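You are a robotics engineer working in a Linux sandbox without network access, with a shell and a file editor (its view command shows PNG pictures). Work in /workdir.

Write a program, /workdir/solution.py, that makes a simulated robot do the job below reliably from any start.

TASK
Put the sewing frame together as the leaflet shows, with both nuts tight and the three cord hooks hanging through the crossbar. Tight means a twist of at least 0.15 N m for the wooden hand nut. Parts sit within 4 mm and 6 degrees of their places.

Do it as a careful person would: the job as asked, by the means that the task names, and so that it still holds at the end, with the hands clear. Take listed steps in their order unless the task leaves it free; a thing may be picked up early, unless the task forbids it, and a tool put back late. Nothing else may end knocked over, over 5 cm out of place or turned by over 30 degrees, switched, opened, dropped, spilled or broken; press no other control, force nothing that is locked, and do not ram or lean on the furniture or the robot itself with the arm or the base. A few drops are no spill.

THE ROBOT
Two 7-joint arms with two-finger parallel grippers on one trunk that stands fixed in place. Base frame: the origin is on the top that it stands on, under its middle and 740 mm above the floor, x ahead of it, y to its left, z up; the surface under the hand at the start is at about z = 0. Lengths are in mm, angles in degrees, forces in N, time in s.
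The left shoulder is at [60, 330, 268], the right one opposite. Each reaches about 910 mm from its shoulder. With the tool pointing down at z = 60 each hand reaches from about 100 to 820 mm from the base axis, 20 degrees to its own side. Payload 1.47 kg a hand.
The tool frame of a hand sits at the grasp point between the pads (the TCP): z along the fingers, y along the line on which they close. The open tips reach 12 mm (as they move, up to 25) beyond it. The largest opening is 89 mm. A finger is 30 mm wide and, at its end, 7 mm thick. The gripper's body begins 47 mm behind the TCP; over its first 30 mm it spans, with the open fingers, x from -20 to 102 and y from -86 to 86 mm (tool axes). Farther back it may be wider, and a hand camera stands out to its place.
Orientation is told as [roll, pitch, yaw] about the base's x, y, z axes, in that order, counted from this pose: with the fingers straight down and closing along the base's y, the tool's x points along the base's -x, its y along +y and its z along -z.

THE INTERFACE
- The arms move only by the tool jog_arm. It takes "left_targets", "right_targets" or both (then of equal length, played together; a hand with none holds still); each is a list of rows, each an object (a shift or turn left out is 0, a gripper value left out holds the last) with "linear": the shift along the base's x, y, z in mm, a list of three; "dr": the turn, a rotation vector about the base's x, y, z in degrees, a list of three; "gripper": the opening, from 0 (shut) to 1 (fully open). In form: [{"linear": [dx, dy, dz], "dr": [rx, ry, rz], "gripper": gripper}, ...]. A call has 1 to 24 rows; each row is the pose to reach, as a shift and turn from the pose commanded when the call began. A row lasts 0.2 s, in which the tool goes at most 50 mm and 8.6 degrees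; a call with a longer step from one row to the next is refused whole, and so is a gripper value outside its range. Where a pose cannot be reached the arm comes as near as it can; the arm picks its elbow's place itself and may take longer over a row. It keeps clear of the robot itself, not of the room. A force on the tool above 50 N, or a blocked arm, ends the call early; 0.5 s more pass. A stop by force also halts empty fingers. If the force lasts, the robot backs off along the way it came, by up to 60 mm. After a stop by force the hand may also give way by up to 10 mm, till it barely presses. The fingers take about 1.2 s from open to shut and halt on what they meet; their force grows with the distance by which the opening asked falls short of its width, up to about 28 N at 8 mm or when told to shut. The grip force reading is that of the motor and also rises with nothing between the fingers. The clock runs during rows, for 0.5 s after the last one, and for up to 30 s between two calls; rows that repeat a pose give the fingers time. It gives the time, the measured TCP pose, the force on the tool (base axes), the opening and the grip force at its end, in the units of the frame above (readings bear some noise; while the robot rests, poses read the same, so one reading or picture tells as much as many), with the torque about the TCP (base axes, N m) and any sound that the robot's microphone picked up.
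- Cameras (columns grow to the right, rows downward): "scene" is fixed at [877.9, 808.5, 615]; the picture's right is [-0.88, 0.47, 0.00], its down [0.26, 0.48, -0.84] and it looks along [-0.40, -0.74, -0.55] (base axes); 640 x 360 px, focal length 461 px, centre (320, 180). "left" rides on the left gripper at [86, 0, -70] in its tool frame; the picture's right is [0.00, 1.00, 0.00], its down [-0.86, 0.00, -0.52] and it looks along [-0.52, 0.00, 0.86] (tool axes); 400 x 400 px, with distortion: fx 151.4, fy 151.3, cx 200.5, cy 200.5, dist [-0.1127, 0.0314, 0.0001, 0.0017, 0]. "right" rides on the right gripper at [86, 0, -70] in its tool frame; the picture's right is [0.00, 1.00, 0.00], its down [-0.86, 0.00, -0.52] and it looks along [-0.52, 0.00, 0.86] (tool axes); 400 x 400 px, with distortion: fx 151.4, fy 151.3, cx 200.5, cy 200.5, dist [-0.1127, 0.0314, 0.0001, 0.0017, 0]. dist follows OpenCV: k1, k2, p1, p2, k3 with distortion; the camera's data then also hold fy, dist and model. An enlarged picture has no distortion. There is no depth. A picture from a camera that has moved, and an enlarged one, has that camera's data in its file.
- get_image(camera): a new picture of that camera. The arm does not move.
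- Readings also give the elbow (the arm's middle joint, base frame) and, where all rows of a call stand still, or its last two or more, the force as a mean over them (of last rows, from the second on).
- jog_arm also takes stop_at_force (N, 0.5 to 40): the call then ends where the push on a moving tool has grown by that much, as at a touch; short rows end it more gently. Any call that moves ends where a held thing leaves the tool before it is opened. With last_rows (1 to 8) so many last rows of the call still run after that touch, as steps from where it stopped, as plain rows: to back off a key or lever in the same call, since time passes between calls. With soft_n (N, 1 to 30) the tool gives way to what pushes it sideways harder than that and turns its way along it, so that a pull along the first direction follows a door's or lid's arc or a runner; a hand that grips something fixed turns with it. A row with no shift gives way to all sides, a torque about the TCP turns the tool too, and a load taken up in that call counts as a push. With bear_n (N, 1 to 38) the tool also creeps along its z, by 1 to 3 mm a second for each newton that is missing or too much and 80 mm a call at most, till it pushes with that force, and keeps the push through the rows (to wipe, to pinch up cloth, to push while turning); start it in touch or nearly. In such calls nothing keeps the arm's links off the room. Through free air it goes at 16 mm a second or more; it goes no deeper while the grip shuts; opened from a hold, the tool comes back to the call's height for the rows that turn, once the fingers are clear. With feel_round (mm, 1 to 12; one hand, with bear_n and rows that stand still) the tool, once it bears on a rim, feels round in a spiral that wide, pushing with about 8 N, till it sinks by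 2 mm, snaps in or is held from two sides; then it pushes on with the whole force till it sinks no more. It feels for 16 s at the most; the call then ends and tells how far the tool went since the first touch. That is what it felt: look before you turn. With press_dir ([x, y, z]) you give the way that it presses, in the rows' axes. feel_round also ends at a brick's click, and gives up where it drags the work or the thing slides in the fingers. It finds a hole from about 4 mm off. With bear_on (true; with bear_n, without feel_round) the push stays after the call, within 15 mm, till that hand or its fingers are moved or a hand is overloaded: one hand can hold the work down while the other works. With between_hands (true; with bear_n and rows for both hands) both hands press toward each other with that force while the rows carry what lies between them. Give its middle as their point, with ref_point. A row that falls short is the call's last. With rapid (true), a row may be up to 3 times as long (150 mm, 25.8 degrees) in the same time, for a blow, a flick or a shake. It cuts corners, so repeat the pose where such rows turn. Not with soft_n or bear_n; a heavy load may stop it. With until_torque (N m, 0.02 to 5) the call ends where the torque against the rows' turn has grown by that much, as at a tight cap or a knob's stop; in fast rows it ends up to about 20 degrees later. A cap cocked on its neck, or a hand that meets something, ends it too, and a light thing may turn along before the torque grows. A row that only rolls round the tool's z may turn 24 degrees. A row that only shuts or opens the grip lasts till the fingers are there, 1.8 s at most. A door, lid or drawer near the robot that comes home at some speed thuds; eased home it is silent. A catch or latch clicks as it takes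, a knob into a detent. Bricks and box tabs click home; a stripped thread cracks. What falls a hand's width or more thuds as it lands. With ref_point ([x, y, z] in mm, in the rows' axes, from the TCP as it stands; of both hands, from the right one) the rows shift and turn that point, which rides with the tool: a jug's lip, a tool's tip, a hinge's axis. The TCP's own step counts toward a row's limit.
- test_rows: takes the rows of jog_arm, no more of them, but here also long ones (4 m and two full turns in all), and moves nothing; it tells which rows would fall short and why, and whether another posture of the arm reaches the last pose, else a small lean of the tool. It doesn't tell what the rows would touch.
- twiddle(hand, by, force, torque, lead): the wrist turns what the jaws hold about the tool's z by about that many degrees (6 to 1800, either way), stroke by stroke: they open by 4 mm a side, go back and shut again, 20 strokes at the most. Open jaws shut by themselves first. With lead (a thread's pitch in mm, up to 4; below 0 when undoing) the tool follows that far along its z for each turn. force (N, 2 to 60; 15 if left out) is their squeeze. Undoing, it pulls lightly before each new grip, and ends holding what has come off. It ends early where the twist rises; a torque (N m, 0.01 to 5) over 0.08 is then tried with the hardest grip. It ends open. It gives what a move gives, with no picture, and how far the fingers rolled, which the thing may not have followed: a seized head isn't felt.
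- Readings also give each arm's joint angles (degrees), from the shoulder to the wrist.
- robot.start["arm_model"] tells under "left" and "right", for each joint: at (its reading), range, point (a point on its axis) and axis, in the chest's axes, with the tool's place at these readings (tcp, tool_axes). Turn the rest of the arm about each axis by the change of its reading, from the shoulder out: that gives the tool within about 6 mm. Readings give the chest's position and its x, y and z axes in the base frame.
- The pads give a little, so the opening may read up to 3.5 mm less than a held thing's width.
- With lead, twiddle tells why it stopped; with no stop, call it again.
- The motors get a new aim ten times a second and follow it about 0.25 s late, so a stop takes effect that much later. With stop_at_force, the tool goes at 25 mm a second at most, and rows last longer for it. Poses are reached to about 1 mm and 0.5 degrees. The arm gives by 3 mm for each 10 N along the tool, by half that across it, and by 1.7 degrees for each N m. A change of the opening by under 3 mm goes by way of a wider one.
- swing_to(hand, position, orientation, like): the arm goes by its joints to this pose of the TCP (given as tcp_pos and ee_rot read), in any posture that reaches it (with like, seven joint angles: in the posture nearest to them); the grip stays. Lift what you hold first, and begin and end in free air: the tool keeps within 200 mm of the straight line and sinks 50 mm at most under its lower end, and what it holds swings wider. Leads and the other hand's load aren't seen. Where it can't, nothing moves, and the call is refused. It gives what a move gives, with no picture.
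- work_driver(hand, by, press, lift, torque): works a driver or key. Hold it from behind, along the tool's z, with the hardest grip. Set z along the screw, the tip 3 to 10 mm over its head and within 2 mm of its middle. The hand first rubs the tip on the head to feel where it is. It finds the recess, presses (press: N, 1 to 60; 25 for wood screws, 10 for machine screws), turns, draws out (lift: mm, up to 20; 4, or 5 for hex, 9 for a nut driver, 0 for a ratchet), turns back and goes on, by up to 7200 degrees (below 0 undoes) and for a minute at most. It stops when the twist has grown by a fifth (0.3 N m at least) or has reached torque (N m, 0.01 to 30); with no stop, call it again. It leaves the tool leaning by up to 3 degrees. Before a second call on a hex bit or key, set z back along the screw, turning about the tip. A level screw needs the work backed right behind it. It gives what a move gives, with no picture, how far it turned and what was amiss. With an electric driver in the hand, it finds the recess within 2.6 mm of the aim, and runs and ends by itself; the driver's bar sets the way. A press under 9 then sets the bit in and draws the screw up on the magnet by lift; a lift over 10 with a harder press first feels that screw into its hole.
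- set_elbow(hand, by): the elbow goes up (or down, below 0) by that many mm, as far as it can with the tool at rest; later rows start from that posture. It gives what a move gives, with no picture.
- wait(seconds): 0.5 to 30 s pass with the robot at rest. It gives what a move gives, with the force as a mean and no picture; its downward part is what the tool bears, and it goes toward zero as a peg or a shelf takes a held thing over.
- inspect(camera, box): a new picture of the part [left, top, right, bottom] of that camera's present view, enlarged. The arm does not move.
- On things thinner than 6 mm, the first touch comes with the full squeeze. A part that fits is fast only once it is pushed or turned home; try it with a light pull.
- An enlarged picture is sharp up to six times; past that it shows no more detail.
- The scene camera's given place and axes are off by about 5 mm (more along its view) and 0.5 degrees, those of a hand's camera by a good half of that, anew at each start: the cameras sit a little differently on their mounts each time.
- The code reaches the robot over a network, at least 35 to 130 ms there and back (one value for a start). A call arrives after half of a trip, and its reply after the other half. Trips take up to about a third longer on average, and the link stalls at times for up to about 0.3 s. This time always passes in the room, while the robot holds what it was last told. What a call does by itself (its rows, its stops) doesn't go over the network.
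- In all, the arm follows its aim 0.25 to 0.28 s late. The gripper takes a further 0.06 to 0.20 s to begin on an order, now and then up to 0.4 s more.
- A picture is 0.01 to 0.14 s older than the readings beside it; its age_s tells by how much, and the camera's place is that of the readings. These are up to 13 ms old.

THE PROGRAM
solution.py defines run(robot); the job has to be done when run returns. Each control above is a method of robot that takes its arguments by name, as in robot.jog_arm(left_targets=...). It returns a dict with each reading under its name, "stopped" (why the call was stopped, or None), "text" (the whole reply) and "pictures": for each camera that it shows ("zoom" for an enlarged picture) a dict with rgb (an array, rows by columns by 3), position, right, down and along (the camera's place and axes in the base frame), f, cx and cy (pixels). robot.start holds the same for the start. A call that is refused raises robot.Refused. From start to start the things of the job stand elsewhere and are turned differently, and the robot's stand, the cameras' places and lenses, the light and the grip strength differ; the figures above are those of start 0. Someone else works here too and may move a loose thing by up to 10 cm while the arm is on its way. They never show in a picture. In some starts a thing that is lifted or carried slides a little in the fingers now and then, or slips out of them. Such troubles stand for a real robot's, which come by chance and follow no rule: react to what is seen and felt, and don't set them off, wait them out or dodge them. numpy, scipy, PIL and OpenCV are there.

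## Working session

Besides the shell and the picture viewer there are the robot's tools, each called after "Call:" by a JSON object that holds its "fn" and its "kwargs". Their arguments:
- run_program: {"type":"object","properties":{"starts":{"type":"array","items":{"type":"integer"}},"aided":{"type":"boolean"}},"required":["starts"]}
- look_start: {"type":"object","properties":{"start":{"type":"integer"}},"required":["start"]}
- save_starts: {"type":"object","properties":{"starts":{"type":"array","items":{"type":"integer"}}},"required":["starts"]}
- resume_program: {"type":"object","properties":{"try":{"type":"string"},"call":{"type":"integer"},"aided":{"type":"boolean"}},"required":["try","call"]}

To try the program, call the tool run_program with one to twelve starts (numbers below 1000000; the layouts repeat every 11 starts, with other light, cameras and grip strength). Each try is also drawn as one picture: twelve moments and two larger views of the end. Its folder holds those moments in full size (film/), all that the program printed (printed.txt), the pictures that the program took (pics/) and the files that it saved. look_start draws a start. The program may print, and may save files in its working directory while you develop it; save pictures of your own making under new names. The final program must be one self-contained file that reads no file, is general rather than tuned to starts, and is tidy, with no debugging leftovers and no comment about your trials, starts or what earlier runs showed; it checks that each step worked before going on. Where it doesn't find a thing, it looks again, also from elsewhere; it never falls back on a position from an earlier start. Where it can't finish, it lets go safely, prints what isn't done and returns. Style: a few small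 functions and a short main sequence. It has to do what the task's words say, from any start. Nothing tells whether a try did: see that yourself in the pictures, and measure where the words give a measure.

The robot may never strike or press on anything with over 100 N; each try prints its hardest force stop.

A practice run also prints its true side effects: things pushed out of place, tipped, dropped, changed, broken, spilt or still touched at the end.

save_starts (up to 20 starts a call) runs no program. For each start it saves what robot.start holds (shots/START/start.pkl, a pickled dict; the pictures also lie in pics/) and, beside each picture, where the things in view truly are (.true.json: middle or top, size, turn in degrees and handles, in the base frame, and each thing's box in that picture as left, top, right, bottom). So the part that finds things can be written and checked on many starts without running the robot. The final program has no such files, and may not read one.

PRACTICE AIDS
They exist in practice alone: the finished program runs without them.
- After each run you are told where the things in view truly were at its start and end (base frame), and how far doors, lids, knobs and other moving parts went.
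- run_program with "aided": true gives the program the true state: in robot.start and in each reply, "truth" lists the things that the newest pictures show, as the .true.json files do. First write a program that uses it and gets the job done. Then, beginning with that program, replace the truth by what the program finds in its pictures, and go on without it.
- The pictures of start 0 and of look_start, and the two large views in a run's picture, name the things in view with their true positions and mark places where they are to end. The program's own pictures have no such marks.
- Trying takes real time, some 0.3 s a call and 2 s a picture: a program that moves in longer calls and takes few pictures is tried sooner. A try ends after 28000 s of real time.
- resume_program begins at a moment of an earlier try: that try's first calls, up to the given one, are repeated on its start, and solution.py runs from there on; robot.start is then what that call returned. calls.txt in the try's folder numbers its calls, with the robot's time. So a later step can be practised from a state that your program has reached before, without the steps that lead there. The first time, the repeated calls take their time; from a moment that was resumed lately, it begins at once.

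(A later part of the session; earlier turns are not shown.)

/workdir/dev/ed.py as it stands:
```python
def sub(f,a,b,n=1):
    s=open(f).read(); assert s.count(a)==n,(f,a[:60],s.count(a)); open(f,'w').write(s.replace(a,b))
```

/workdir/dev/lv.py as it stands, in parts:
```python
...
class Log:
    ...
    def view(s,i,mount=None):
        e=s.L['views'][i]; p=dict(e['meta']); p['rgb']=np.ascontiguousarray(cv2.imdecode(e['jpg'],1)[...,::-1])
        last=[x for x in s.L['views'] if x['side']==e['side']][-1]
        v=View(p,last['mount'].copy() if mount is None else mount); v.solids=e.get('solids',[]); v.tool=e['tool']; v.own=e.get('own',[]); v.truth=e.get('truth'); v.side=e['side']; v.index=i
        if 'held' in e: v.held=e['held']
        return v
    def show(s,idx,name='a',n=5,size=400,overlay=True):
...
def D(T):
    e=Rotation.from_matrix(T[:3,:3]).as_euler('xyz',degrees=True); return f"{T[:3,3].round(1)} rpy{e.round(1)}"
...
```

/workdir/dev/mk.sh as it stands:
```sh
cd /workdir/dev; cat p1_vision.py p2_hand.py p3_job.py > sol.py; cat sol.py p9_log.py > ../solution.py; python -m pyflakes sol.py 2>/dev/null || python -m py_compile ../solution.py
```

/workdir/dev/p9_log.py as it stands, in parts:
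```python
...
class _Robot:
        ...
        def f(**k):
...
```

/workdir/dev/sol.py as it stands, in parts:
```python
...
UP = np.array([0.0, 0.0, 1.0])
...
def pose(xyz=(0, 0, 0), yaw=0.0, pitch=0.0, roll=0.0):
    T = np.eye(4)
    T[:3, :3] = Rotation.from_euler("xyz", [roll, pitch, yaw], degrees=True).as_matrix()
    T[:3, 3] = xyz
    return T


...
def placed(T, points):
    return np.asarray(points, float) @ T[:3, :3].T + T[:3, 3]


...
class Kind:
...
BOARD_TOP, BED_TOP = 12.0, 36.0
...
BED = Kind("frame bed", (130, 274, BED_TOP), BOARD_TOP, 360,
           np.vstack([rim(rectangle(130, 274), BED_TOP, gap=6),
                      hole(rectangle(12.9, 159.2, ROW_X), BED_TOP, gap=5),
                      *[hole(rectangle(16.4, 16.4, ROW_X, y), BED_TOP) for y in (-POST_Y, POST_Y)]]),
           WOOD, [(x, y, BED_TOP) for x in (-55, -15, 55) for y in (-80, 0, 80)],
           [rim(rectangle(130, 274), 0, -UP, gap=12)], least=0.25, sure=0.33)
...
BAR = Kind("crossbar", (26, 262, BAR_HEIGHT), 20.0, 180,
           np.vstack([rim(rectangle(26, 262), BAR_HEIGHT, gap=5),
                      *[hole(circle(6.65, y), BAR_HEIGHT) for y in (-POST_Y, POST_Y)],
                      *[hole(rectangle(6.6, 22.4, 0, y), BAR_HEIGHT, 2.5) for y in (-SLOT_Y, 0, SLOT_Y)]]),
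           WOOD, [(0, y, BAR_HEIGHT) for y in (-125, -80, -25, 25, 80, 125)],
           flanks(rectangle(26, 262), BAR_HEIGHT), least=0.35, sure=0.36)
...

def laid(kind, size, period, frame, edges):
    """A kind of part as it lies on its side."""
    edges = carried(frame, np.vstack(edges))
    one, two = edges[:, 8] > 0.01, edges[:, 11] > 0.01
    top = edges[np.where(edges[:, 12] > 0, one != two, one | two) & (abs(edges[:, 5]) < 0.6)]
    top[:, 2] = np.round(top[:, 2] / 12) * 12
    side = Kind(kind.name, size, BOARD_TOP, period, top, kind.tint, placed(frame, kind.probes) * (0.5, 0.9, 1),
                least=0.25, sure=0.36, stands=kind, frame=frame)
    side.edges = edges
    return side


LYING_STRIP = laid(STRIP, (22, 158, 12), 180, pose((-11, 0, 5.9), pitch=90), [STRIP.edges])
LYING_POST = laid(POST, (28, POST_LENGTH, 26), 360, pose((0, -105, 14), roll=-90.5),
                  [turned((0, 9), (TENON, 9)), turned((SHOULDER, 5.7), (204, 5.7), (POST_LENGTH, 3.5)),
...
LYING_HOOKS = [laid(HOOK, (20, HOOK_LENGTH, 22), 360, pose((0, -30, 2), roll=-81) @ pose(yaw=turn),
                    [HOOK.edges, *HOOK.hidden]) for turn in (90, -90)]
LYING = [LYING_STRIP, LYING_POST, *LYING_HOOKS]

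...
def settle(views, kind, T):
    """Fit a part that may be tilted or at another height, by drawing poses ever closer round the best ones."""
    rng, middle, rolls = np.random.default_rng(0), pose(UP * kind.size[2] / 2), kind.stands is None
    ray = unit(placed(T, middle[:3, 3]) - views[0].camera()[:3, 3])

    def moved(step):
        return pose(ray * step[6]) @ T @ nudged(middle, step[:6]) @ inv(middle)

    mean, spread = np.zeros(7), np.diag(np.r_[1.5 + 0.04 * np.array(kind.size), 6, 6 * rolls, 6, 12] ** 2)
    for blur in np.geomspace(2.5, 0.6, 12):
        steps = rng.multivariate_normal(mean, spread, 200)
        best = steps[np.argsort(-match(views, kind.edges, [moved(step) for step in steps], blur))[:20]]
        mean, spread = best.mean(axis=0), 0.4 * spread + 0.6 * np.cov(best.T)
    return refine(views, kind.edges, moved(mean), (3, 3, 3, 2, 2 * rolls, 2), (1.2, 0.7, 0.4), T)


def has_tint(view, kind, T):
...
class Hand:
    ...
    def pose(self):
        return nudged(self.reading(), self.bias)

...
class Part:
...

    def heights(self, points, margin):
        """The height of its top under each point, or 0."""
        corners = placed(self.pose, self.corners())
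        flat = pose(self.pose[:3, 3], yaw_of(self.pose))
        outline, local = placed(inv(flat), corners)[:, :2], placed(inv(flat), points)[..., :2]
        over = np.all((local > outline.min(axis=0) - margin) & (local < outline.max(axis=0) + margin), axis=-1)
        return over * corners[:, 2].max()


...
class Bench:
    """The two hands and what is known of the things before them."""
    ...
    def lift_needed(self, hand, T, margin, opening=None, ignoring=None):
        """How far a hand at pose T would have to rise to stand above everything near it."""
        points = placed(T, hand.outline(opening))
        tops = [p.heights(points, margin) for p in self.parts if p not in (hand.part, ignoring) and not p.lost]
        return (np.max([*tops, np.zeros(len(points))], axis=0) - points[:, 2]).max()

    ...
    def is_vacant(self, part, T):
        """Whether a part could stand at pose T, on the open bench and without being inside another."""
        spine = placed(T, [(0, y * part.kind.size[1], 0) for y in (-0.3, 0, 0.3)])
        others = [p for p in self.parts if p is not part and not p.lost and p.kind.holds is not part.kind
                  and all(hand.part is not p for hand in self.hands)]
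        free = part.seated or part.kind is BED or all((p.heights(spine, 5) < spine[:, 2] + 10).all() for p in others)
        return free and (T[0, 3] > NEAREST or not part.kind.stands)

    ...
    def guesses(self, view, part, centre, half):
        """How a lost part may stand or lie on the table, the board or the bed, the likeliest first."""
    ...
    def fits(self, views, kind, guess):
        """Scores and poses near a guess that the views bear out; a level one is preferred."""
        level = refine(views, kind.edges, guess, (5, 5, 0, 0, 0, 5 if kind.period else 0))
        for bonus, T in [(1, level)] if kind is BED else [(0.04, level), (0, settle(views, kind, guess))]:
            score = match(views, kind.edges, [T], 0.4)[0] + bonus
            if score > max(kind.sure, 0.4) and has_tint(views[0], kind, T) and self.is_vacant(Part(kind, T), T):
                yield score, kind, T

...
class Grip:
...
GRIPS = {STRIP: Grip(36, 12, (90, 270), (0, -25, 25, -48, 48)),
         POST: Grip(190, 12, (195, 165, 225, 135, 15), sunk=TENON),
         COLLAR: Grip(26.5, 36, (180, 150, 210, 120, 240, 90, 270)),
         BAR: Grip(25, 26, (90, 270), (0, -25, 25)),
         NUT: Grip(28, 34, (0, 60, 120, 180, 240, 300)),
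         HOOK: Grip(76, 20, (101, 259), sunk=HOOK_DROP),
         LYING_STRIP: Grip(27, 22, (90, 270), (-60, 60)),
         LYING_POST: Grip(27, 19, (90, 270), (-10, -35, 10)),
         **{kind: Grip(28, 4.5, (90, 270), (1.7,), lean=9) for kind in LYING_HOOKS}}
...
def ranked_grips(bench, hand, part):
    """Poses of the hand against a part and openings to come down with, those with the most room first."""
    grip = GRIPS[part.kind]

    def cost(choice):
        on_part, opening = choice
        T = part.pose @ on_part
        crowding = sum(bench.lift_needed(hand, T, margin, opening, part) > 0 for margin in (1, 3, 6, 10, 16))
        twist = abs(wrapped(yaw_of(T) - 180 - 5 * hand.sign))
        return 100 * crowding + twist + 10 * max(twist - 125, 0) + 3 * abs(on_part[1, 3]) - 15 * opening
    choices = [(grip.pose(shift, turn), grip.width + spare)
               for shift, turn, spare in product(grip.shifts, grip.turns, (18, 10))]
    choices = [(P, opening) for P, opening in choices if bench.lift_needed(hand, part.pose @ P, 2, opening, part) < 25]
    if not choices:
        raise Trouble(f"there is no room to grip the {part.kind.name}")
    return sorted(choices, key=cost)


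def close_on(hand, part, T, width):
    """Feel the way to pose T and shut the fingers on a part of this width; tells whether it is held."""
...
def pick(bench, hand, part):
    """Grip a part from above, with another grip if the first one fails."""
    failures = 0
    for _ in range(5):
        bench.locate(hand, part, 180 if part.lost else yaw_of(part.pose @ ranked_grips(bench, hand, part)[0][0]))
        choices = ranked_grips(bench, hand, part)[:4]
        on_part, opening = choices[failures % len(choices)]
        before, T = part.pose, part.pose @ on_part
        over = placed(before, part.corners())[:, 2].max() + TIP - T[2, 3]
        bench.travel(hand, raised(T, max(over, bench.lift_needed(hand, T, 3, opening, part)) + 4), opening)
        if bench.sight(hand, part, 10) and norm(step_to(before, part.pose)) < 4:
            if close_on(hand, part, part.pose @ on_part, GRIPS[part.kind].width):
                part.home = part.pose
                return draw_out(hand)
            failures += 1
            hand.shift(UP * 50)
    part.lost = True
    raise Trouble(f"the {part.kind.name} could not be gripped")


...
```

Call:
{"fn": "run_program", "kwargs": {"starts": [58,68,69,70,71,72,73,74,75,76,77,78]}}

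```text
start 58: the program ran to its end; ended at 935 s after 388 calls; force stops 0; side effects: none; picture: runs/030_start58/film.png
truly, at the start (base frame, mm): upright middle [388.0, -258.0, 121.0], turned 90.0 degrees; upright middle [388.0, -178.0, 121.0], turned 90.0 degrees; collar middle [513.0, -258.0, 18.0], turned 90.0 degrees; collar middle [513.0, -178.0, 18.0], turned 90.0 degrees; crossbar middle [538.0, 27.0, 27.0], turned 90.0 degrees; cord hook middle [353.0, 227.0, 57.0], turned 90.0 degrees; cord hook middle [353.0, 272.0, 57.0], turned 90.0 degrees; cord hook middle [353.0, 317.0, 57.0], turned 90.0 degrees; fence strip middle [538.0, 272.0, 23.0], turned 90.0 degrees; wooden hand nut middle [453.0, 232.0, 20.0], turned 90.0 degrees; wooden hand nut middle [453.0, 312.0, 20.0], turned 90.0 degrees; leaflet middle [175.0, 22.0, 133.0], turned 90.0 degrees; frame bed middle [398.0, 27.0, 30.0], turned 90.0 degrees; green work board middle [448.0, 27.0, 38.0], turned 90.0 degrees
truly, at the end (base frame, mm): upright middle [433.0, -85.0, 125.0], turned 90.0 degrees; upright middle [433.0, 139.0, 125.0], turned 88.0 degrees; collar middle [433.0, -85.0, 188.0], turned 86.0 degrees; collar middle [433.0, 138.0, 188.0], turned 98.0 degrees; crossbar middle [433.0, 26.0, 201.0], turned 90.0 degrees; cord hook middle [433.0, -25.0, 189.0], turned 94.0 degrees; cord hook middle [434.0, 26.0, 189.0], turned 90.0 degrees; cord hook middle [433.0, 77.0, 189.0], turned 90.0 degrees; fence strip middle [433.0, 27.0, 50.0], turned -90.0 degrees; wooden hand nut middle [433.0, -85.0, 216.0], turned 136.0 degrees; wooden hand nut middle [433.0, 139.0, 216.0], turned 75.0 degrees; blue paste cloth middle [268.0, 670.0, 27.0]
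Trying again: the fence strip slipped out of the fingers.
end 935.3

start 68: the program ran to its end; ended at 925 s after 390 calls; force stops 0; side effects: none; picture: runs/030_start68/film.png
truly, at the start (base frame, mm): upright middle [388.0, -258.0, 121.0], turned 90.0 degrees; upright middle [388.0, -178.0, 121.0], turned 90.0 degrees; collar middle [513.0, -258.0, 18.0], turned 90.0 degrees; collar middle [513.0, -178.0, 18.0], turned 90.0 degrees; crossbar middle [538.0, 27.0, 27.0], turned 90.0 degrees; cord hook middle [353.0, 227.0, 57.0], turned 90.0 degrees; cord hook middle [353.0, 272.0, 57.0], turned 90.0 degrees; cord hook middle [353.0, 317.0, 57.0], turned 90.0 degrees; fence strip middle [538.0, 272.0, 23.0], turned 90.0 degrees; wooden hand nut middle [453.0, 232.0, 20.0], turned 90.0 degrees; wooden hand nut middle [453.0, 312.0, 20.0], turned 90.0 degrees; leaflet middle [171.0, 10.0, 133.0], turned 87.0 degrees; frame bed middle [398.0, 27.0, 30.0], turned 90.0 degrees; green work board middle [448.0, 27.0, 38.0], turned 90.0 degrees
truly, at the end (base frame, mm): upright middle [433.0, -85.0, 125.0], turned 89.0 degrees; upright middle [433.0, 139.0, 125.0], turned 88.0 degrees; collar middle [434.0, -84.0, 188.0], turned 98.0 degrees; collar middle [433.0, 139.0, 188.0], turned 91.0 degrees; crossbar middle [433.0, 27.0, 201.0], turned 90.0 degrees; cord hook middle [434.0, -24.0, 189.0], turned 90.0 degrees; cord hook middle [434.0, 27.0, 189.0], turned 91.0 degrees; cord hook middle [434.0, 77.0, 189.0], turned 90.0 degrees; fence strip middle [433.0, 27.0, 50.0], turned 90.0 degrees; wooden hand nut middle [433.0, -85.0, 216.0], turned 135.0 degrees; wooden hand nut middle [433.0, 139.0, 216.0], turned 75.0 degrees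; blue paste cloth middle [267.0, 670.0, 27.0]
end 924.7

start 69: the program ran to its end; ended at 921 s after 384 calls; force stops 0; side effects: none; picture: runs/030_start69/film.png
truly, at the start (base frame, mm): upright middle [388.0, -258.0, 121.0], turned 90.0 degrees; upright middle [388.0, -178.0, 121.0], turned 90.0 degrees; collar middle [513.0, -258.0, 18.0], turned 90.0 degrees; collar middle [513.0, -178.0, 18.0], turned 90.0 degrees; crossbar middle [538.0, 27.0, 27.0], turned 90.0 degrees; cord hook middle [353.0, 227.0, 57.0], turned 90.0 degrees; cord hook middle [353.0, 272.0, 57.0], turned 90.0 degrees; cord hook middle [353.0, 317.0, 57.0], turned 90.0 degrees; fence strip middle [538.0, 272.0, 23.0], turned 90.0 degrees; wooden hand nut middle [453.0, 232.0, 20.0], turned 90.0 degrees; wooden hand nut middle [453.0, 312.0, 20.0], turned 90.0 degrees; frame bed middle [398.0, 27.0, 30.0], turned 90.0 degrees; green work board middle [448.0, 27.0, 38.0], turned 90.0 degrees; leaflet middle [175.0, 22.0, 133.0], turned 90.0 degrees
truly, at the end (base frame, mm): upright middle [433.0, -85.0, 125.0], turned 90.0 degrees; upright middle [433.0, 139.0, 125.0], turned 88.0 degrees; collar middle [433.0, -84.0, 188.0], turned 88.0 degrees; collar middle [433.0, 139.0, 188.0], turned 91.0 degrees; crossbar middle [433.0, 27.0, 201.0], turned 90.0 degrees; cord hook middle [433.0, -23.0, 189.0], turned 90.0 degrees; cord hook middle [434.0, 28.0, 189.0], turned 90.0 degrees; cord hook middle [433.0, 77.0, 189.0], turned 90.0 degrees; fence strip middle [433.0, 27.0, 50.0], turned 90.0 degrees; wooden hand nut middle [433.0, -85.0, 216.0], turned 138.0 degrees; wooden hand nut middle [433.0, 139.0, 216.0], turned 76.0 degrees; blue paste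 cloth middle [267.0, 670.0, 27.0]
end 921.0

start 70: the program ran to its end; ended at 934 s after 379 calls; force stops 0; side effects: none; picture: runs/030_start70/film.png
truly, at the start (base frame, mm): upright middle [388.0, -258.0, 121.0], turned 90.0 degrees; upright middle [388.0, -178.0, 121.0], turned 90.0 degrees; collar middle [513.0, -258.0, 18.0], turned 90.0 degrees; collar middle [513.0, -178.0, 18.0], turned 90.0 degrees; crossbar middle [538.0, 27.0, 27.0], turned 90.0 degrees; cord hook middle [353.0, 227.0, 57.0], turned 90.0 degrees; cord hook middle [353.0, 272.0, 57.0], turned 90.0 degrees; cord hook middle [353.0, 317.0, 57.0], turned 90.0 degrees; fence strip middle [538.0, 272.0, 23.0], turned 90.0 degrees; wooden hand nut middle [453.0, 232.0, 20.0], turned 90.0 degrees; wooden hand nut middle [453.0, 312.0, 20.0], turned 90.0 degrees; leaflet middle [173.0, 7.0, 133.0], turned 91.0 degrees; frame bed middle [398.0, 27.0, 30.0], turned 90.0 degrees; green work board middle [448.0, 27.0, 38.0], turned 90.0 degrees
truly, at the end (base frame, mm): upright middle [433.0, -85.0, 125.0], turned 89.0 degrees; upright middle [433.0, 139.0, 125.0], turned 88.0 degrees; collar middle [433.0, -84.0, 188.0], turned 89.0 degrees; collar middle [433.0, 139.0, 188.0], turned 89.0 degrees; crossbar middle [433.0, 27.0, 201.0], turned 90.0 degrees; cord hook middle [434.0, -23.0, 189.0], turned 90.0 degrees; cord hook middle [434.0, 27.0, 189.0], turned 90.0 degrees; cord hook middle [434.0, 77.0, 189.0], turned 90.0 degrees; fence strip middle [433.0, 28.0, 50.0], turned 90.0 degrees; wooden hand nut middle [433.0, -85.0, 216.0], turned 16.0 degrees; wooden hand nut middle [433.0, 139.0, 216.0], turned 75.0 degrees; blue paste cloth middle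 [267.0, 670.0, 27.0]
Trying again: the cord hook slipped out of the fingers.
end 934.4

start 71: the program ran to its end; ended at 945 s after 402 calls; force stops 0; side effects: none; picture: runs/030_start71/film.png
truly, at the start (base frame, mm): upright middle [388.0, -358.0, 121.0], turned 90.0 degrees; upright middle [388.0, -278.0, 121.0], turned 90.0 degrees; collar middle [513.0, -358.0, 18.0], turned 90.0 degrees; collar middle [513.0, -278.0, 18.0], turned 90.0 degrees; crossbar middle [538.0, -73.0, 27.0], turned 90.0 degrees; cord hook middle [353.0, 127.0, 57.0], turned 90.0 degrees; cord hook middle [353.0, 172.0, 57.0], turned 90.0 degrees; cord hook middle [353.0, 217.0, 57.0], turned 90.0 degrees; fence strip middle [538.0, 172.0, 23.0], turned 90.0 degrees; wooden hand nut middle [453.0, 132.0, 20.0], turned 90.0 degrees; wooden hand nut middle [453.0, 212.0, 20.0], turned 90.0 degrees; leaflet middle [185.0, 45.0, 133.0], turned 90.0 degrees; frame bed middle [398.0, -73.0, 30.0], turned 90.0 degrees; green work board middle [448.0, -73.0, 38.0], turned 90.0 degrees
truly, at the end (base frame, mm): upright middle [433.0, -185.0, 125.0], turned 90.0 degrees; upright middle [433.0, 39.0, 125.0], turned 88.0 degrees; collar middle [433.0, -185.0, 188.0], turned 88.0 degrees; collar middle [433.0, 39.0, 188.0], turned 41.0 degrees; crossbar middle [433.0, -73.0, 201.0], turned 90.0 degrees; cord hook middle [433.0, -124.0, 189.0], turned 90.0 degrees; cord hook middle [434.0, -72.0, 189.0], turned 90.0 degrees; cord hook middle [433.0, -23.0, 189.0], turned 90.0 degrees; fence strip middle [433.0, -74.0, 50.0], turned 90.0 degrees; wooden hand nut middle [433.0, -185.0, 216.0], turned 16.0 degrees; wooden hand nut middle [433.0, 39.0,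 216.0], turned 75.0 degrees; blue paste cloth middle [268.0, 570.0, 27.0]; rag tray middle [163.0, 582.0, 7.0], turned 90.0 degrees
Trying again: the collar slipped out of the fingers.
end 945.4

start 72: the program ran to its end; ended at 566 s after 259 calls; force stops 0; side effects: none; picture: runs/030_start72/film.png
truly, at the start (base frame, mm): upright middle [388.0, -258.0, 121.0], turned 90.0 degrees; upright middle [388.0, -178.0, 121.0], turned 90.0 degrees; collar middle [513.0, -258.0, 18.0], turned 90.0 degrees; collar middle [513.0, -178.0, 18.0], turned 90.0 degrees; crossbar middle [538.0, 27.0, 27.0], turned 90.0 degrees; cord hook middle [353.0, 227.0, 57.0], turned 90.0 degrees; cord hook middle [353.0, 272.0, 57.0], turned 90.0 degrees; cord hook middle [353.0, 317.0, 57.0], turned 90.0 degrees; fence strip middle [538.0, 272.0, 23.0], turned 90.0 degrees; wooden hand nut middle [453.0, 232.0, 20.0], turned 90.0 degrees; wooden hand nut middle [453.0, 312.0, 20.0], turned 90.0 degrees; frame bed middle [398.0, 27.0, 30.0], turned 90.0 degrees; leaflet middle [168.0, 15.0, 133.0], turned 93.0 degrees; green work board middle [448.0, 27.0, 38.0], turned 90.0 degrees
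truly, at the end (base frame, mm): upright middle [433.0, -85.0, 125.0], turned 90.0 degrees; upright middle [433.0, 139.0, 125.0], turned 90.0 degrees; collar middle [434.0, -84.0, 189.0], turned 90.0 degrees; collar middle [434.0, 139.0, 189.0], turned 91.0 degrees; crossbar middle [537.0, 29.0, 33.0], turned 90.0 degrees; cord hook middle [353.0, 227.0, 57.0], turned 90.0 degrees; cord hook middle [353.0, 272.0, 57.0], turned 90.0 degrees; cord hook middle [353.0, 317.0, 57.0], turned 90.0 degrees; fence strip middle [433.0, 28.0, 50.0], turned 90.0 degrees; wooden hand nut middle [453.0, 232.0, 20.0], turned 90.0 degrees; wooden hand nut middle [453.0, 312.0, 20.0], turned 90.0 degrees; blue paste cloth middle [268.0, 670.0, 27.0]
Trying again: the fence strip slipped out of the fingers.
Trying again: the crossbar slipped out of the fingers.
Trying again: the crossbar cannot be made out.
Trying again: there is no room to grip the crossbar.
Trying again: there is no room to grip the crossbar.
Trying again: there is no room to grip the crossbar.
Trying again: there is no room to grip the crossbar.
Trying again: there is no room to grip the crossbar.
Giving up: the crossbar could not be put in its place. Not done: crossbar, hand nut, hand nut, cord hook, cord hook, cord hook
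end 565.6

start 73: the program ran to its end; ended at 877 s after 371 calls; force stops 0; side effects: none; picture: runs/030_start73/film.png
truly, at the start (base frame, mm): upright middle [388.0, -358.0, 121.0], turned 90.0 degrees; upright middle [388.0, -278.0, 121.0], turned 90.0 degrees; collar middle [513.0, -358.0, 18.0], turned 90.0 degrees; collar middle [513.0, -278.0, 18.0], turned 90.0 degrees; crossbar middle [538.0, -73.0, 27.0], turned 90.0 degrees; cord hook middle [353.0, 127.0, 57.0], turned 90.0 degrees; cord hook middle [353.0, 172.0, 57.0], turned 90.0 degrees; cord hook middle [353.0, 217.0, 57.0], turned 90.0 degrees; fence strip middle [538.0, 172.0, 23.0], turned 90.0 degrees; wooden hand nut middle [453.0, 132.0, 20.0], turned 90.0 degrees; wooden hand nut middle [453.0, 212.0, 20.0], turned 90.0 degrees; leaflet middle [161.0, 40.0, 133.0], turned 89.0 degrees; frame bed middle [398.0, -73.0, 30.0], turned 90.0 degrees; green work board middle [448.0, -73.0, 38.0], turned 90.0 degrees
truly, at the end (base frame, mm): upright middle [433.0, -185.0, 125.0], turned 89.0 degrees; upright middle [433.0, 39.0, 125.0], turned 88.0 degrees; collar middle [433.0, -184.0, 188.0], turned 84.0 degrees; collar middle [433.0, 39.0, 188.0], turned 90.0 degrees; crossbar middle [433.0, -73.0, 201.0], turned 90.0 degrees; cord hook middle [435.0, -123.0, 189.0], turned 90.0 degrees; cord hook middle [434.0, -74.0, 189.0], turned 90.0 degrees; cord hook middle [433.0, -22.0, 189.0], turned 91.0 degrees; fence strip middle [433.0, -73.0, 50.0], turned 90.0 degrees; wooden hand nut middle [433.0, -185.0, 216.0], turned 18.0 degrees; wooden hand nut middle [433.0, 39.0, 216.0], turned 77.0 degrees; blue paste cloth middle [268.0, 570.0, 27.0]; rag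 tray middle [163.0, 582.0, 7.0], turned 90.0 degrees; frame bed middle [398.0, -73.0, 30.0], turned 90.0 degrees
end 877.1

start 74: the program ran to its end; ended at 922 s after 383 calls; force stops 0; side effects: none; picture: runs/030_start74/film.png
truly, at the start (base frame, mm): upright middle [388.0, -358.0, 121.0], turned 90.0 degrees; upright middle [388.0, -278.0, 121.0], turned 90.0 degrees; collar middle [513.0, -358.0, 18.0], turned 90.0 degrees; collar middle [513.0, -278.0, 18.0], turned 90.0 degrees; crossbar middle [538.0, -73.0, 27.0], turned 90.0 degrees; cord hook middle [353.0, 127.0, 57.0], turned 90.0 degrees; cord hook middle [353.0, 172.0, 57.0], turned 90.0 degrees; cord hook middle [353.0, 217.0, 57.0], turned 90.0 degrees; fence strip middle [538.0, 172.0, 23.0], turned 90.0 degrees; wooden hand nut middle [453.0, 132.0, 20.0], turned 90.0 degrees; wooden hand nut middle [453.0, 212.0, 20.0], turned 90.0 degrees; frame bed middle [398.0, -73.0, 30.0], turned 90.0 degrees; leaflet middle [159.0, -23.0, 133.0], turned 90.0 degrees; green work board middle [448.0, -73.0, 38.0], turned 90.0 degrees
truly, at the end (base frame, mm): upright middle [433.0, -185.0, 125.0], turned 89.0 degrees; upright middle [433.0, 39.0, 125.0], turned 88.0 degrees; collar middle [433.0, -184.0, 188.0], turned 89.0 degrees; collar middle [433.0, 38.0, 188.0], turned 90.0 degrees; crossbar middle [433.0, -74.0, 201.0], turned 90.0 degrees; cord hook middle [434.0, -124.0, 189.0], turned 90.0 degrees; cord hook middle [435.0, -75.0, 189.0], turned 90.0 degrees; cord hook middle [435.0, -24.0, 189.0], turned 91.0 degrees; fence strip middle [433.0, -73.0, 50.0], turned 90.0 degrees; wooden hand nut middle [433.0, -185.0, 216.0], turned 136.0 degrees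; wooden hand nut middle [433.0, 39.0, 216.0], turned 76.0 degrees; blue paste cloth middle [268.0, 570.0, 27.0]; rag tray middle [163.0, 582.0, 7.0], turned 90.0 degrees; frame bed middle [398.0, -73.0, 30.0], turned 90.0 degrees
end 921.8

start 75: the program ran to its end; ended at 938 s after 394 calls; force stops 0; side effects: none; picture: runs/030_start75/film.png
truly, at the start (base frame, mm): upright middle [388.0, -258.0, 121.0], turned 90.0 degrees; upright middle [388.0, -178.0, 121.0], turned 90.0 degrees; collar middle [513.0, -258.0, 18.0], turned 90.0 degrees; collar middle [513.0, -178.0, 18.0], turned 90.0 degrees; crossbar middle [538.0, 27.0, 27.0], turned 90.0 degrees; cord hook middle [353.0, 227.0, 57.0], turned 90.0 degrees; cord hook middle [353.0, 272.0, 57.0], turned 90.0 degrees; cord hook middle [353.0, 317.0, 57.0], turned 90.0 degrees; fence strip middle [538.0, 272.0, 23.0], turned 90.0 degrees; wooden hand nut middle [453.0, 232.0, 20.0], turned 90.0 degrees; wooden hand nut middle [453.0, 312.0, 20.0], turned 90.0 degrees; frame bed middle [398.0, 27.0, 30.0], turned 90.0 degrees; green work board middle [448.0, 27.0, 38.0], turned 90.0 degrees; leaflet middle [181.0, 45.0, 133.0], turned 90.0 degrees
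truly, at the end (base frame, mm): upright middle [433.0, -85.0, 125.0], turned 89.0 degrees; upright middle [433.0, 139.0, 125.0], turned 88.0 degrees; collar middle [433.0, -85.0, 188.0], turned 87.0 degrees; collar middle [433.0, 138.0, 188.0], turned 91.0 degrees; crossbar middle [433.0, 27.0, 201.0], turned 90.0 degrees; cord hook middle [434.0, -24.0, 189.0], turned 90.0 degrees; cord hook middle [434.0, 26.0, 189.0], turned 89.0 degrees; cord hook middle [435.0, 77.0, 189.0], turned 90.0 degrees; fence strip middle [433.0, 26.0, 50.0], turned 90.0 degrees; wooden hand nut middle [433.0, -85.0, 216.0], turned 136.0 degrees; wooden hand nut middle [433.0, 139.0, 216.0], turned 76.0 degrees; blue paste cloth middle [268.0, 670.0, 27.0]
Trying again: the fence strip slipped out of the fingers.
end 938.0

start 76: the program ran to its end; ended at 871 s after 345 calls; force stops 0; side effects: none; picture: runs/030_start76/film.png
truly, at the start (base frame, mm): upright middle [388.0, -158.0, 121.0], turned 90.0 degrees; upright middle [388.0, -78.0, 121.0], turned 90.0 degrees; collar middle [513.0, -158.0, 18.0], turned 90.0 degrees; collar middle [513.0, -78.0, 18.0], turned 90.0 degrees; crossbar middle [538.0, 127.0, 27.0], turned 90.0 degrees; cord hook middle [353.0, 327.0, 57.0], turned 90.0 degrees; cord hook middle [353.0, 372.0, 57.0], turned 90.0 degrees; cord hook middle [353.0, 417.0, 57.0], turned 90.0 degrees; fence strip middle [538.0, 372.0, 23.0], turned 90.0 degrees; wooden hand nut middle [453.0, 332.0, 20.0], turned 90.0 degrees; wooden hand nut middle [453.0, 412.0, 20.0], turned 90.0 degrees; frame bed middle [398.0, 127.0, 30.0], turned 90.0 degrees; green work board middle [448.0, 127.0, 38.0], turned 90.0 degrees; leaflet middle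 [174.0, 23.0, 133.0], turned 91.0 degrees
truly, at the end (base frame, mm): upright middle [433.0, 15.0, 125.0], turned 89.0 degrees; upright middle [433.0, 239.0, 125.0], turned 88.0 degrees; collar middle [434.0, 15.0, 188.0], turned 88.0 degrees; collar middle [433.0, 239.0, 188.0], turned 78.0 degrees; crossbar middle [434.0, 126.0, 201.0], turned 90.0 degrees; cord hook middle [434.0, 78.0, 189.0], turned 91.0 degrees; cord hook middle [435.0, 127.0, 189.0], turned 90.0 degrees; cord hook middle [434.0, 177.0, 189.0], turned 91.0 degrees; fence strip middle [433.0, 127.0, 50.0], turned 90.0 degrees; wooden hand nut middle [433.0, 15.0, 216.0], turned 15.0 degrees; wooden hand nut middle [433.0, 239.0, 216.0], turned 75.0 degrees; frame bed middle [398.0, 127.0, 30.0], turned 90.0 degrees; green work board middle [448.0, 127.0, 38.0], turned 90.0 degrees
end 871.1

start 77: the program ran to its end; ended at 884 s after 350 calls; force stops 0; side effects: none; picture: runs/030_start77/film.png
truly, at the start (base frame, mm): upright middle [388.0, -158.0, 121.0], turned 90.0 degrees; upright middle [388.0, -78.0, 121.0], turned 90.0 degrees; collar middle [513.0, -158.0, 18.0], turned 90.0 degrees; collar middle [513.0, -78.0, 18.0], turned 90.0 degrees; crossbar middle [538.0, 127.0, 27.0], turned 90.0 degrees; cord hook middle [353.0, 327.0, 57.0], turned 90.0 degrees; cord hook middle [353.0, 372.0, 57.0], turned 90.0 degrees; cord hook middle [353.0, 417.0, 57.0], turned 90.0 degrees; fence strip middle [538.0, 372.0, 23.0], turned 90.0 degrees; wooden hand nut middle [453.0, 332.0, 20.0], turned 90.0 degrees; wooden hand nut middle [453.0, 412.0, 20.0], turned 90.0 degrees; frame bed middle [398.0, 127.0, 30.0], turned 90.0 degrees; green work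 board middle [448.0, 127.0, 38.0], turned 90.0 degrees; leaflet middle [180.0, 4.0, 133.0], turned 90.0 degrees
truly, at the end (base frame, mm): upright middle [432.0, 16.0, 125.0], turned 89.0 degrees; upright middle [433.0, 240.0, 125.0], turned 88.0 degrees; collar middle [433.0, 15.0, 188.0], turned 87.0 degrees; collar middle [433.0, 239.0, 188.0], turned 91.0 degrees; crossbar middle [433.0, 127.0, 201.0], turned 90.0 degrees; cord hook middle [434.0, 77.0, 189.0], turned 90.0 degrees; cord hook middle [434.0, 127.0, 189.0], turned 90.0 degrees; cord hook middle [434.0, 178.0, 189.0], turned 90.0 degrees; fence strip middle [433.0, 128.0, 50.0], turned 90.0 degrees; wooden hand nut middle [432.0, 16.0, 216.0], turned 16.0 degrees; wooden hand nut middle [433.0, 240.0, 216.0], turned 75.0 degrees; frame bed middle [397.0, 128.0, 30.0], turned 90.0 degrees; green work board middle [448.0, 127.0, 38.0], turned 90.0 degrees
end 884.0

start 78: the program ran to its end; ended at 935 s after 386 calls; force stops 0; side effects: none; picture: runs/030_start78/film.png
truly, at the start (base frame, mm): upright middle [388.0, -358.0, 121.0], turned 90.0 degrees; upright middle [388.0, -278.0, 121.0], turned 90.0 degrees; collar middle [513.0, -358.0, 18.0], turned 90.0 degrees; collar middle [513.0, -278.0, 18.0], turned 90.0 degrees; crossbar middle [538.0, -73.0, 27.0], turned 90.0 degrees; cord hook middle [353.0, 127.0, 57.0], turned 90.0 degrees; cord hook middle [353.0, 172.0, 57.0], turned 90.0 degrees; cord hook middle [353.0, 217.0, 57.0], turned 90.0 degrees; fence strip middle [538.0, 172.0, 23.0], turned 90.0 degrees; wooden hand nut middle [453.0, 132.0, 20.0], turned 90.0 degrees; wooden hand nut middle [453.0, 212.0, 20.0], turned 90.0 degrees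; frame bed middle [398.0, -73.0, 30.0], turned 90.0 degrees; leaflet middle [171.0, 26.0, 133.0], turned 90.0 degrees; green work board middle [448.0, -73.0, 38.0], turned 90.0 degrees
truly, at the end (base frame, mm): upright middle [433.0, -185.0, 125.0], turned 89.0 degrees; upright middle [433.0, 39.0, 125.0], turned 88.0 degrees; collar middle [433.0, -185.0, 188.0], turned 87.0 degrees; collar middle [434.0, 38.0, 188.0], turned 75.0 degrees; crossbar middle [434.0, -74.0, 201.0], turned 90.0 degrees; cord hook middle [434.0, -124.0, 189.0], turned 90.0 degrees; cord hook middle [435.0, -73.0, 189.0], turned 90.0 degrees; cord hook middle [435.0, -23.0, 189.0], turned 90.0 degrees; fence strip middle [433.0, -73.0, 50.0], turned 90.0 degrees; wooden hand nut middle [433.0, -185.0, 216.0], turned 136.0 degrees; wooden hand nut middle [433.0, 39.0, 216.0], turned 75.0 degrees; blue paste cloth middle [268.0, 570.0, 27.0]; rag tray middle [163.0, 582.0, 7.0], turned 90.0 degrees
Trying again: the crossbar slipped out of the fingers.
end 935.0
```

```bash
cd /workdir/dev; N=22 python rep.py 30 58 70 71 72 75 78 | cut -c1-165; python rep.py 30 68 69 73 74 76 77 | cut -c1-130
```

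```text
--- 58 935.3 fen fen upr upr col col cro han han cor cor cor
    126.7 c55 v30 . jog l [] [511.6, 226.8, 123.2] F [-0.5, -1.7, -0.5] stopped in row 7 (left hand): the held thing left the tool; the commanded pose is now the mea
    128.2 c56 v30 TROUBLE the fence strip slipped out of the fingers
    129.4 c57 v30 SEARCH fence strip [510.2 226.1 87. ] rpy[-0.5 0.1 -0.1]
    151.0 c65 v34 PIN True fence strip L [549.6 271.5 12. ] rpy[ 0. 0. 178.7] -> L [549. 271.1 12. ] rpy[ 0. 0. 178.7]
    172.9 c72 v36 CLOSE True left fence strip w 21.9 F [0.2, 0.2, -0.1] [ 0.5 -0. 0.9 0. -0.3 -0.2]
    183.9 c78 v38 MEET left 180 refined by [-0.3 -0.2 -0.3 -0.1 -0.3 0.1]
    190.8 c81 v38 CLOSE True right fence strip w 11.7 F [0.4, 0.1, -0.1] [-0. 0.4 -0.5 -0.1 0.1 -0. ]
    837.0 c333 v89 grasp cord hook 0.76 moved [-0.9 -1.1 -0.3 0.6 -1. 5. ] w 19.2 yaw -4.7
--- 70 934.4 fenF upr upr col col cro han han cor! cor cor cor
    778.8 c306 v79 . jog l [8] [353.2, 226.8, 144.7] F [-0.5, 0.0, 0.7] stopped in row 16 (left hand): the held thing left the tool; the commanded pose is now the me
    780.4 c307 v79 TROUBLE the cord hook slipped out of the fingers
    781.6 c308 v79 SEARCH cord hook [353.6 226.8 68.8] rpy[-0. 0. -0.]
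    814.4 c316 v83 PIN True cord hook [353.1 227.6 27. ] rpy[0. 0. 0.] -> [352.8 227.5 27. ] rpy[0. 0. 0.]
--- 71 945.4 fen upr upr col col col cro han han cor cor cor
    187.6 c82 v37 FELT 2.7
    233.6 c108 v44 FELT 2.4
    269.4 c133 v50 . jog r [] [479.5, -151.4, 292.7] F [-0.6, 0.7, -0.9] stopped in row 12 (right hand): the held thing left the tool; the commanded pose is now the 
    271.0 c134 v50 TROUBLE the collar slipped out of the fingers
    272.0 c135 v50 SEARCH collar [ 480. -151.5 267.2] rpy[ 0. -0. 0.3]
    285.7 c143 v54 PIN True collar [ 499.8 -236.4 12. ] rpy[0. 0. 0.] -> [ 500. -236.1 12. ] rpy[0. 0. 0.]
--- 72 565.6 fen fen upr upr col col cro cro cro cro cro cro cro
    127.8 c55 v30 . jog l [] [505.8, 221.9, 120.5] F [-1.0, -3.0, -0.1] stopped in row 7 (left hand): the held thing left the tool; the commanded pose is now the mea
    129.4 c56 v30 TROUBLE the fence strip slipped out of the fingers
    130.7 c57 v30 SEARCH fence strip [505.6 221.6 84.1] rpy[-0.1 0. -0.3]
    151.1 c65 v34 PIN True fence strip [538.6 272.1 12. ] rpy[ 0. 0. -0.1] -> [538.8 272.2 12. ] rpy[ 0. 0. -0.]
    277.1 c130 v50 FELT 34.4
    387.9 c204 v68 . jog l [] [533.8, 27.2, 268.0] F [-1.3, -1.2, 3.3] stopped in row 9 (left hand): the held thing left the tool; the commanded pose is now the meas
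    389.4 c205 v68 TROUBLE the crossbar slipped out of the fingers
    390.6 c206 v68 SEARCH crossbar [533.8 26.8 243.3] rpy[-0.4 -0.5 0. ]
    410.7 c214 v72 PIN True crossbar [617.5 47.9 20. ] rpy[ 0. 0. -180.] -> [524.6 27.4 10.5] rpy[-3.2 25.9 0.5]
    424.9 c216 v73 MISS l crossbar 15 [524.6 27.4 10.5] 1.9
    424.9 c216 v73 SEARCH crossbar [524.6 27.4 10.5] rpy[-3.2 25.9 0.5]
    447.6 c224 v77 PIN True crossbar [532.7 6.8 12. ] rpy[ 0. 0. -179.8] -> [528.4 28. 6.2] rpy[ 2. 5.8 -0.4]
    461.0 c226 v78 MISS l crossbar 15 [528.4 28. 6.2] -0.6
    461.0 c226 v78 SEARCH crossbar [528.4 28. 6.2] rpy[ 2. 5.8 -0.4]
    481.5 c234 v82 PIN False crossbar [611.9 19.6 20. ] rpy[0. 0. 0.2] ->
    509.6 c242 v86 PIN True crossbar [527.7 66.7 0. ] rpy[0. 0. 0.5] -> [532.1 20.3 12. ] rpy[0. 0. 1.]
    521.8 c244 v87 MISS l crossbar 15 [532.1 20.3 12. ] 1.0
    521.8 c244 v87 SEARCH crossbar [532.1 20.3 12. ] rpy[0. 0. 1.]
    542.5 c252 v91 PIN True crossbar [614.4 37. 12. ] rpy[ 0. 0. -1.4] -> [543.4 31.9 2.8] rpy[-13.9 -58.7 12.2]
    542.5 c252 v91 TROUBLE the crossbar cannot be made out
    555.5 c253 v91 TROUBLE there is no room to grip the crossbar
    556.5 c254 v91 TROUBLE there is no room to grip the crossbar
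--- 75 938.0 fen fen upr upr col col cro han han cor cor cor
    124.5 c53 v30 . jog l [] [499.7, 207.5, 121.6] F [-0.9, -1.4, -0.4] stopped in row 8 (left hand): the held thing left the tool; the commanded pose is now the mea
    126.1 c54 v30 TROUBLE the fence strip slipped out of the fingers
    127.3 c55 v30 SEARCH fence strip [498.6 206.8 86.3] rpy[ 0.1 -0. 179.4]
    148.4 c63 v34 PIN True fence strip [510.2 270.5 12. ] rpy[ 0. 0. -0.7] -> [510.5 270.6 12. ] rpy[ 0. 0. -0.8]
--- 78 935.0 fen upr upr col col cro cro han han cor cor!! cor
    334.1 c178 v62 . jog r [] [513.7, -71.0, 279.1] F [0.5, 0.8, 0.5] stopped in row 10 (right hand): the held thing left the tool; the commanded pose is now the mea
    335.7 c179 v62 TROUBLE the crossbar slipped out of the fingers
    336.6 c180 v62 SEARCH crossbar [514.3 -71.1 254.3] rpy[ 0.2 -0.3 0.3]
    358.1 c188 v66 PIN True crossbar [536.6 -73.5 20. ] rpy[0. 0. 1.] -> [536.6 -73.5 20. ] rpy[0. 0. 1.]
--- 68 924.7 fen upr upr!!F!!F!!FF!! col col cro han han cor cor cor
    423.8 c230 v69 grasp hand nut 0.76 moved [-0.8 -0.3 -6.7 0. -0. -0. ] w 33.6 yaw 60.2
--- 69 921.0 fen upr upr col col cro han han cor cor cor
--- 73 877.1 fenFF upr upr col col cro han han cor cor cor
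--- 74 921.8 fenF upr!!F!!F!! upr col col cro han han cor cor cor
    412.4 c219 v69 grasp hand nut 0.76 moved [ 0.1 -0.4 -3.9 0. -0. -0. ] w 33.4 yaw 60.2
--- 76 871.1 fen upr upr!! col col cro han han cor cor cor
--- 77 884.0 fen upr upr col col cro han han cor cor cor
```

```bash
cd /workdir/dev; mkdir -p old30; cp p1_vision.py p2_hand.py p3_job.py sol.py old30/; python - <<'E'
from ed import sub
sub('p1_vision.py','def laid(kind, size, period, frame, edges):','def laid(kind, size, period, frame, edges, rest=BOARD_TOP):')
sub('p1_vision.py','Kind(kind.name, size, BOARD_TOP, period, top,','Kind(kind.name, size, rest, period, top,')
sub('p1_vision.py','''LYING_POST = laid(''','''LYING_BAR = laid(BAR, (14, 262, 26), 180, pose((-7, 0, 13), pitch=90), [BAR.edges], BAR.rest)
LYING_POST = laid(''')
sub('p1_vision.py','LYING = [LYING_STRIP, LYING_POST, *LYING_HOOKS]','LYING = [LYING_STRIP, LYING_POST, *LYING_HOOKS, LYING_BAR]')
sub('p1_vision.py','pose(UP * kind.size[2] / 2), kind.stands is None','pose(UP * kind.size[2] / 2), kind.period < 360')
sub('p3_job.py','''            if score > max(kind.sure, 0.4) and has_tint(views[0], kind, T) and self.is_vacant(Part(kind, T), T):
                yield score, kind, T''','''            plausible = T[2, 2] > 0.7 and has_tint(views[0], kind, T) and self.is_vacant(Part(kind, T), T)
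            if plausible and score > max(kind.sure, 0.4):
                yield score, kind, T''')
sub('p3_job.py','''    def heights(self, points, margin):''','''    def squared(self):
        """The pose that it takes between upright fingers, which roll a tilted strip or bar level."""
        middle, roll = pose(UP * self.kind.size[2] / 2), np.degrees(np.arctan2(self.pose[2, 0], self.pose[2, 2]))
        return self.pose @ middle @ pose(pitch=roll * (self.kind.period == 180)) @ inv(middle)

    def heights(self, points, margin):''')
sub('p3_job.py','''    grip = GRIPS[part.kind]

    def cost(choice):
        on_part, opening = choice
        T = part.pose @ on_part
''','''    grip, base = GRIPS[part.kind], part.squared()

    def cost(choice):
        on_part, opening = choice
        T = base @ on_part
''')
sub('p3_job.py','bench.lift_needed(hand, part.pose @ P, 2, opening, part) < 25]','bench.lift_needed(hand, base @ P, 2, opening, part) < 25]')
sub('p3_job.py','before, T = part.pose, part.pose @ on_part','before, T = part.pose, part.squared() @ on_part')
sub('p3_job.py','''            if close_on(hand, part, part.pose @ on_part, GRIPS[part.kind].width):
''','''            part.pose = part.squared()
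            if close_on(hand, part, part.pose @ on_part, GRIPS[part.kind].width):
''')
sub('p3_job.py','''         LYING_POST: Grip(''','''         LYING_BAR: Grip(34, 14, (90, 270), (-45, 45)),
         LYING_POST: Grip(''')
E
sh mk.sh; awk 'length>120' sol.py; cat > t32.py <<'E'
from lv import *
import time
L=Log(30,72)
class R: start=None
b=Bench.__new__(Bench); b.hands=[]; bed=[T for t,k,T,vs in L.fits if k=='frame bed'][-1]; b.parts=[Part(BED,bed)]
for i in (68,73,78,87):
    v=L.view(i); part=Part(BAR,pose((533,27,243)),lost=True); t=time.time()
    g=b.guesses(v,part,np.array([533,27,12.]),200)
    print(i,round(time.time()-t,1),[('L'*bool(x.kind.stands),D(x.pose)) for x in g[:3]])
    views=[L.view(j) for j in (i+1,i+2,i+3)]
    others=b.guesses(views[1],part,placed(g[0].pose,UP*14),161)
    fits=[f for e in [g[0],*others[:5]] for f in b.fits(views,e.kind,e.pose)]
    print('   ',round(time.time()-t,1),[(round(s,2),'L'*bool(k.stands),D(T)) for s,k,T in sorted(fits,key=lambda f:-f[0])[:3]])
L.show([68,69,70,71],overlay=False,n=4)
E
OMP_NUM_THREADS=1 python t32.py
```

```text
68 13.0 [('L', '[531.6  35.7   0. ] rpy[0.  0.  0.4]'), ('L', '[537.   28.1  20. ] rpy[0.  0.  0.4]'), ('L', '[534.8  31.3  12. ] rpy[0.  0.  0.4]')]
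    29.9 [(np.float64(0.67), 'L', '[611.  -17.5   8.9] rpy[   2.3  -12.6 -179.5]'), (np.float64(0.64), 'L', '[611.4   4.8  10.6] rpy[-0.7 22.5  0.2]'), (np.float64(0.62), 'L', '[610.8  50.8   9.6] rpy[-0.2 22.6  0.2]')]
73 12.7 [('L', '[537.   28.4  20. ] rpy[0.  0.  0.4]'), ('L', '[535.  25.  12.] rpy[0.  0.  0.4]'), ('L', '[532.1  36.5   0. ] rpy[0.  0.  0.5]')]
    29.1 [(np.float64(0.82), 'L', '[534.4  28.4  20. ] rpy[0.  6.2 0.4]'), (np.float64(0.82), 'L', '[534.4  28.4  20. ] rpy[-0.   6.2  0.4]'), (np.float64(0.82), 'L', '[534.4  28.4  20. ] rpy[-0.   6.1  0.4]')]
78 12.5 [('L', '[532.1  36.3   0. ] rpy[0.  0.  0.5]'), ('L', '[537.1  28.1  20. ] rpy[0.  0.  0.4]'), ('L', '[535.   24.2  12. ] rpy[0.  0.  0.3]')]
    29.7 [(np.float64(0.82), 'L', '[456.2 -28.7  48. ] rpy[   0.     0.  -179.9]'), (np.float64(0.69), 'L', '[526.6  26.1  -0.1] rpy[ 6.9 29.   0.2]'), (np.float64(0.67), 'L', '[610.8  20.   11.8] rpy[-0.9 21.1  0.1]')]
87 13.5 [('L', '[536.9  28.1  20. ] rpy[0.  0.  0.4]'), ('L', '[531.6  37.8   0. ] rpy[0.  0.  0.4]'), ('L', '[534.8  31.8  12. ] rpy[0.  0.  0.5]')]
    31.1 [(np.float64(0.84), 'L', '[537.   28.1  20. ] rpy[0.  0.  0.4]'), (np.float64(0.79), 'L', '[536.5  28.1  20.1] rpy[-0.2  1.7  0.5]'), (np.float64(0.65), 'L', '[609.3  23.7   2.1] rpy[   4.   -12.2 -179.5]')]
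```

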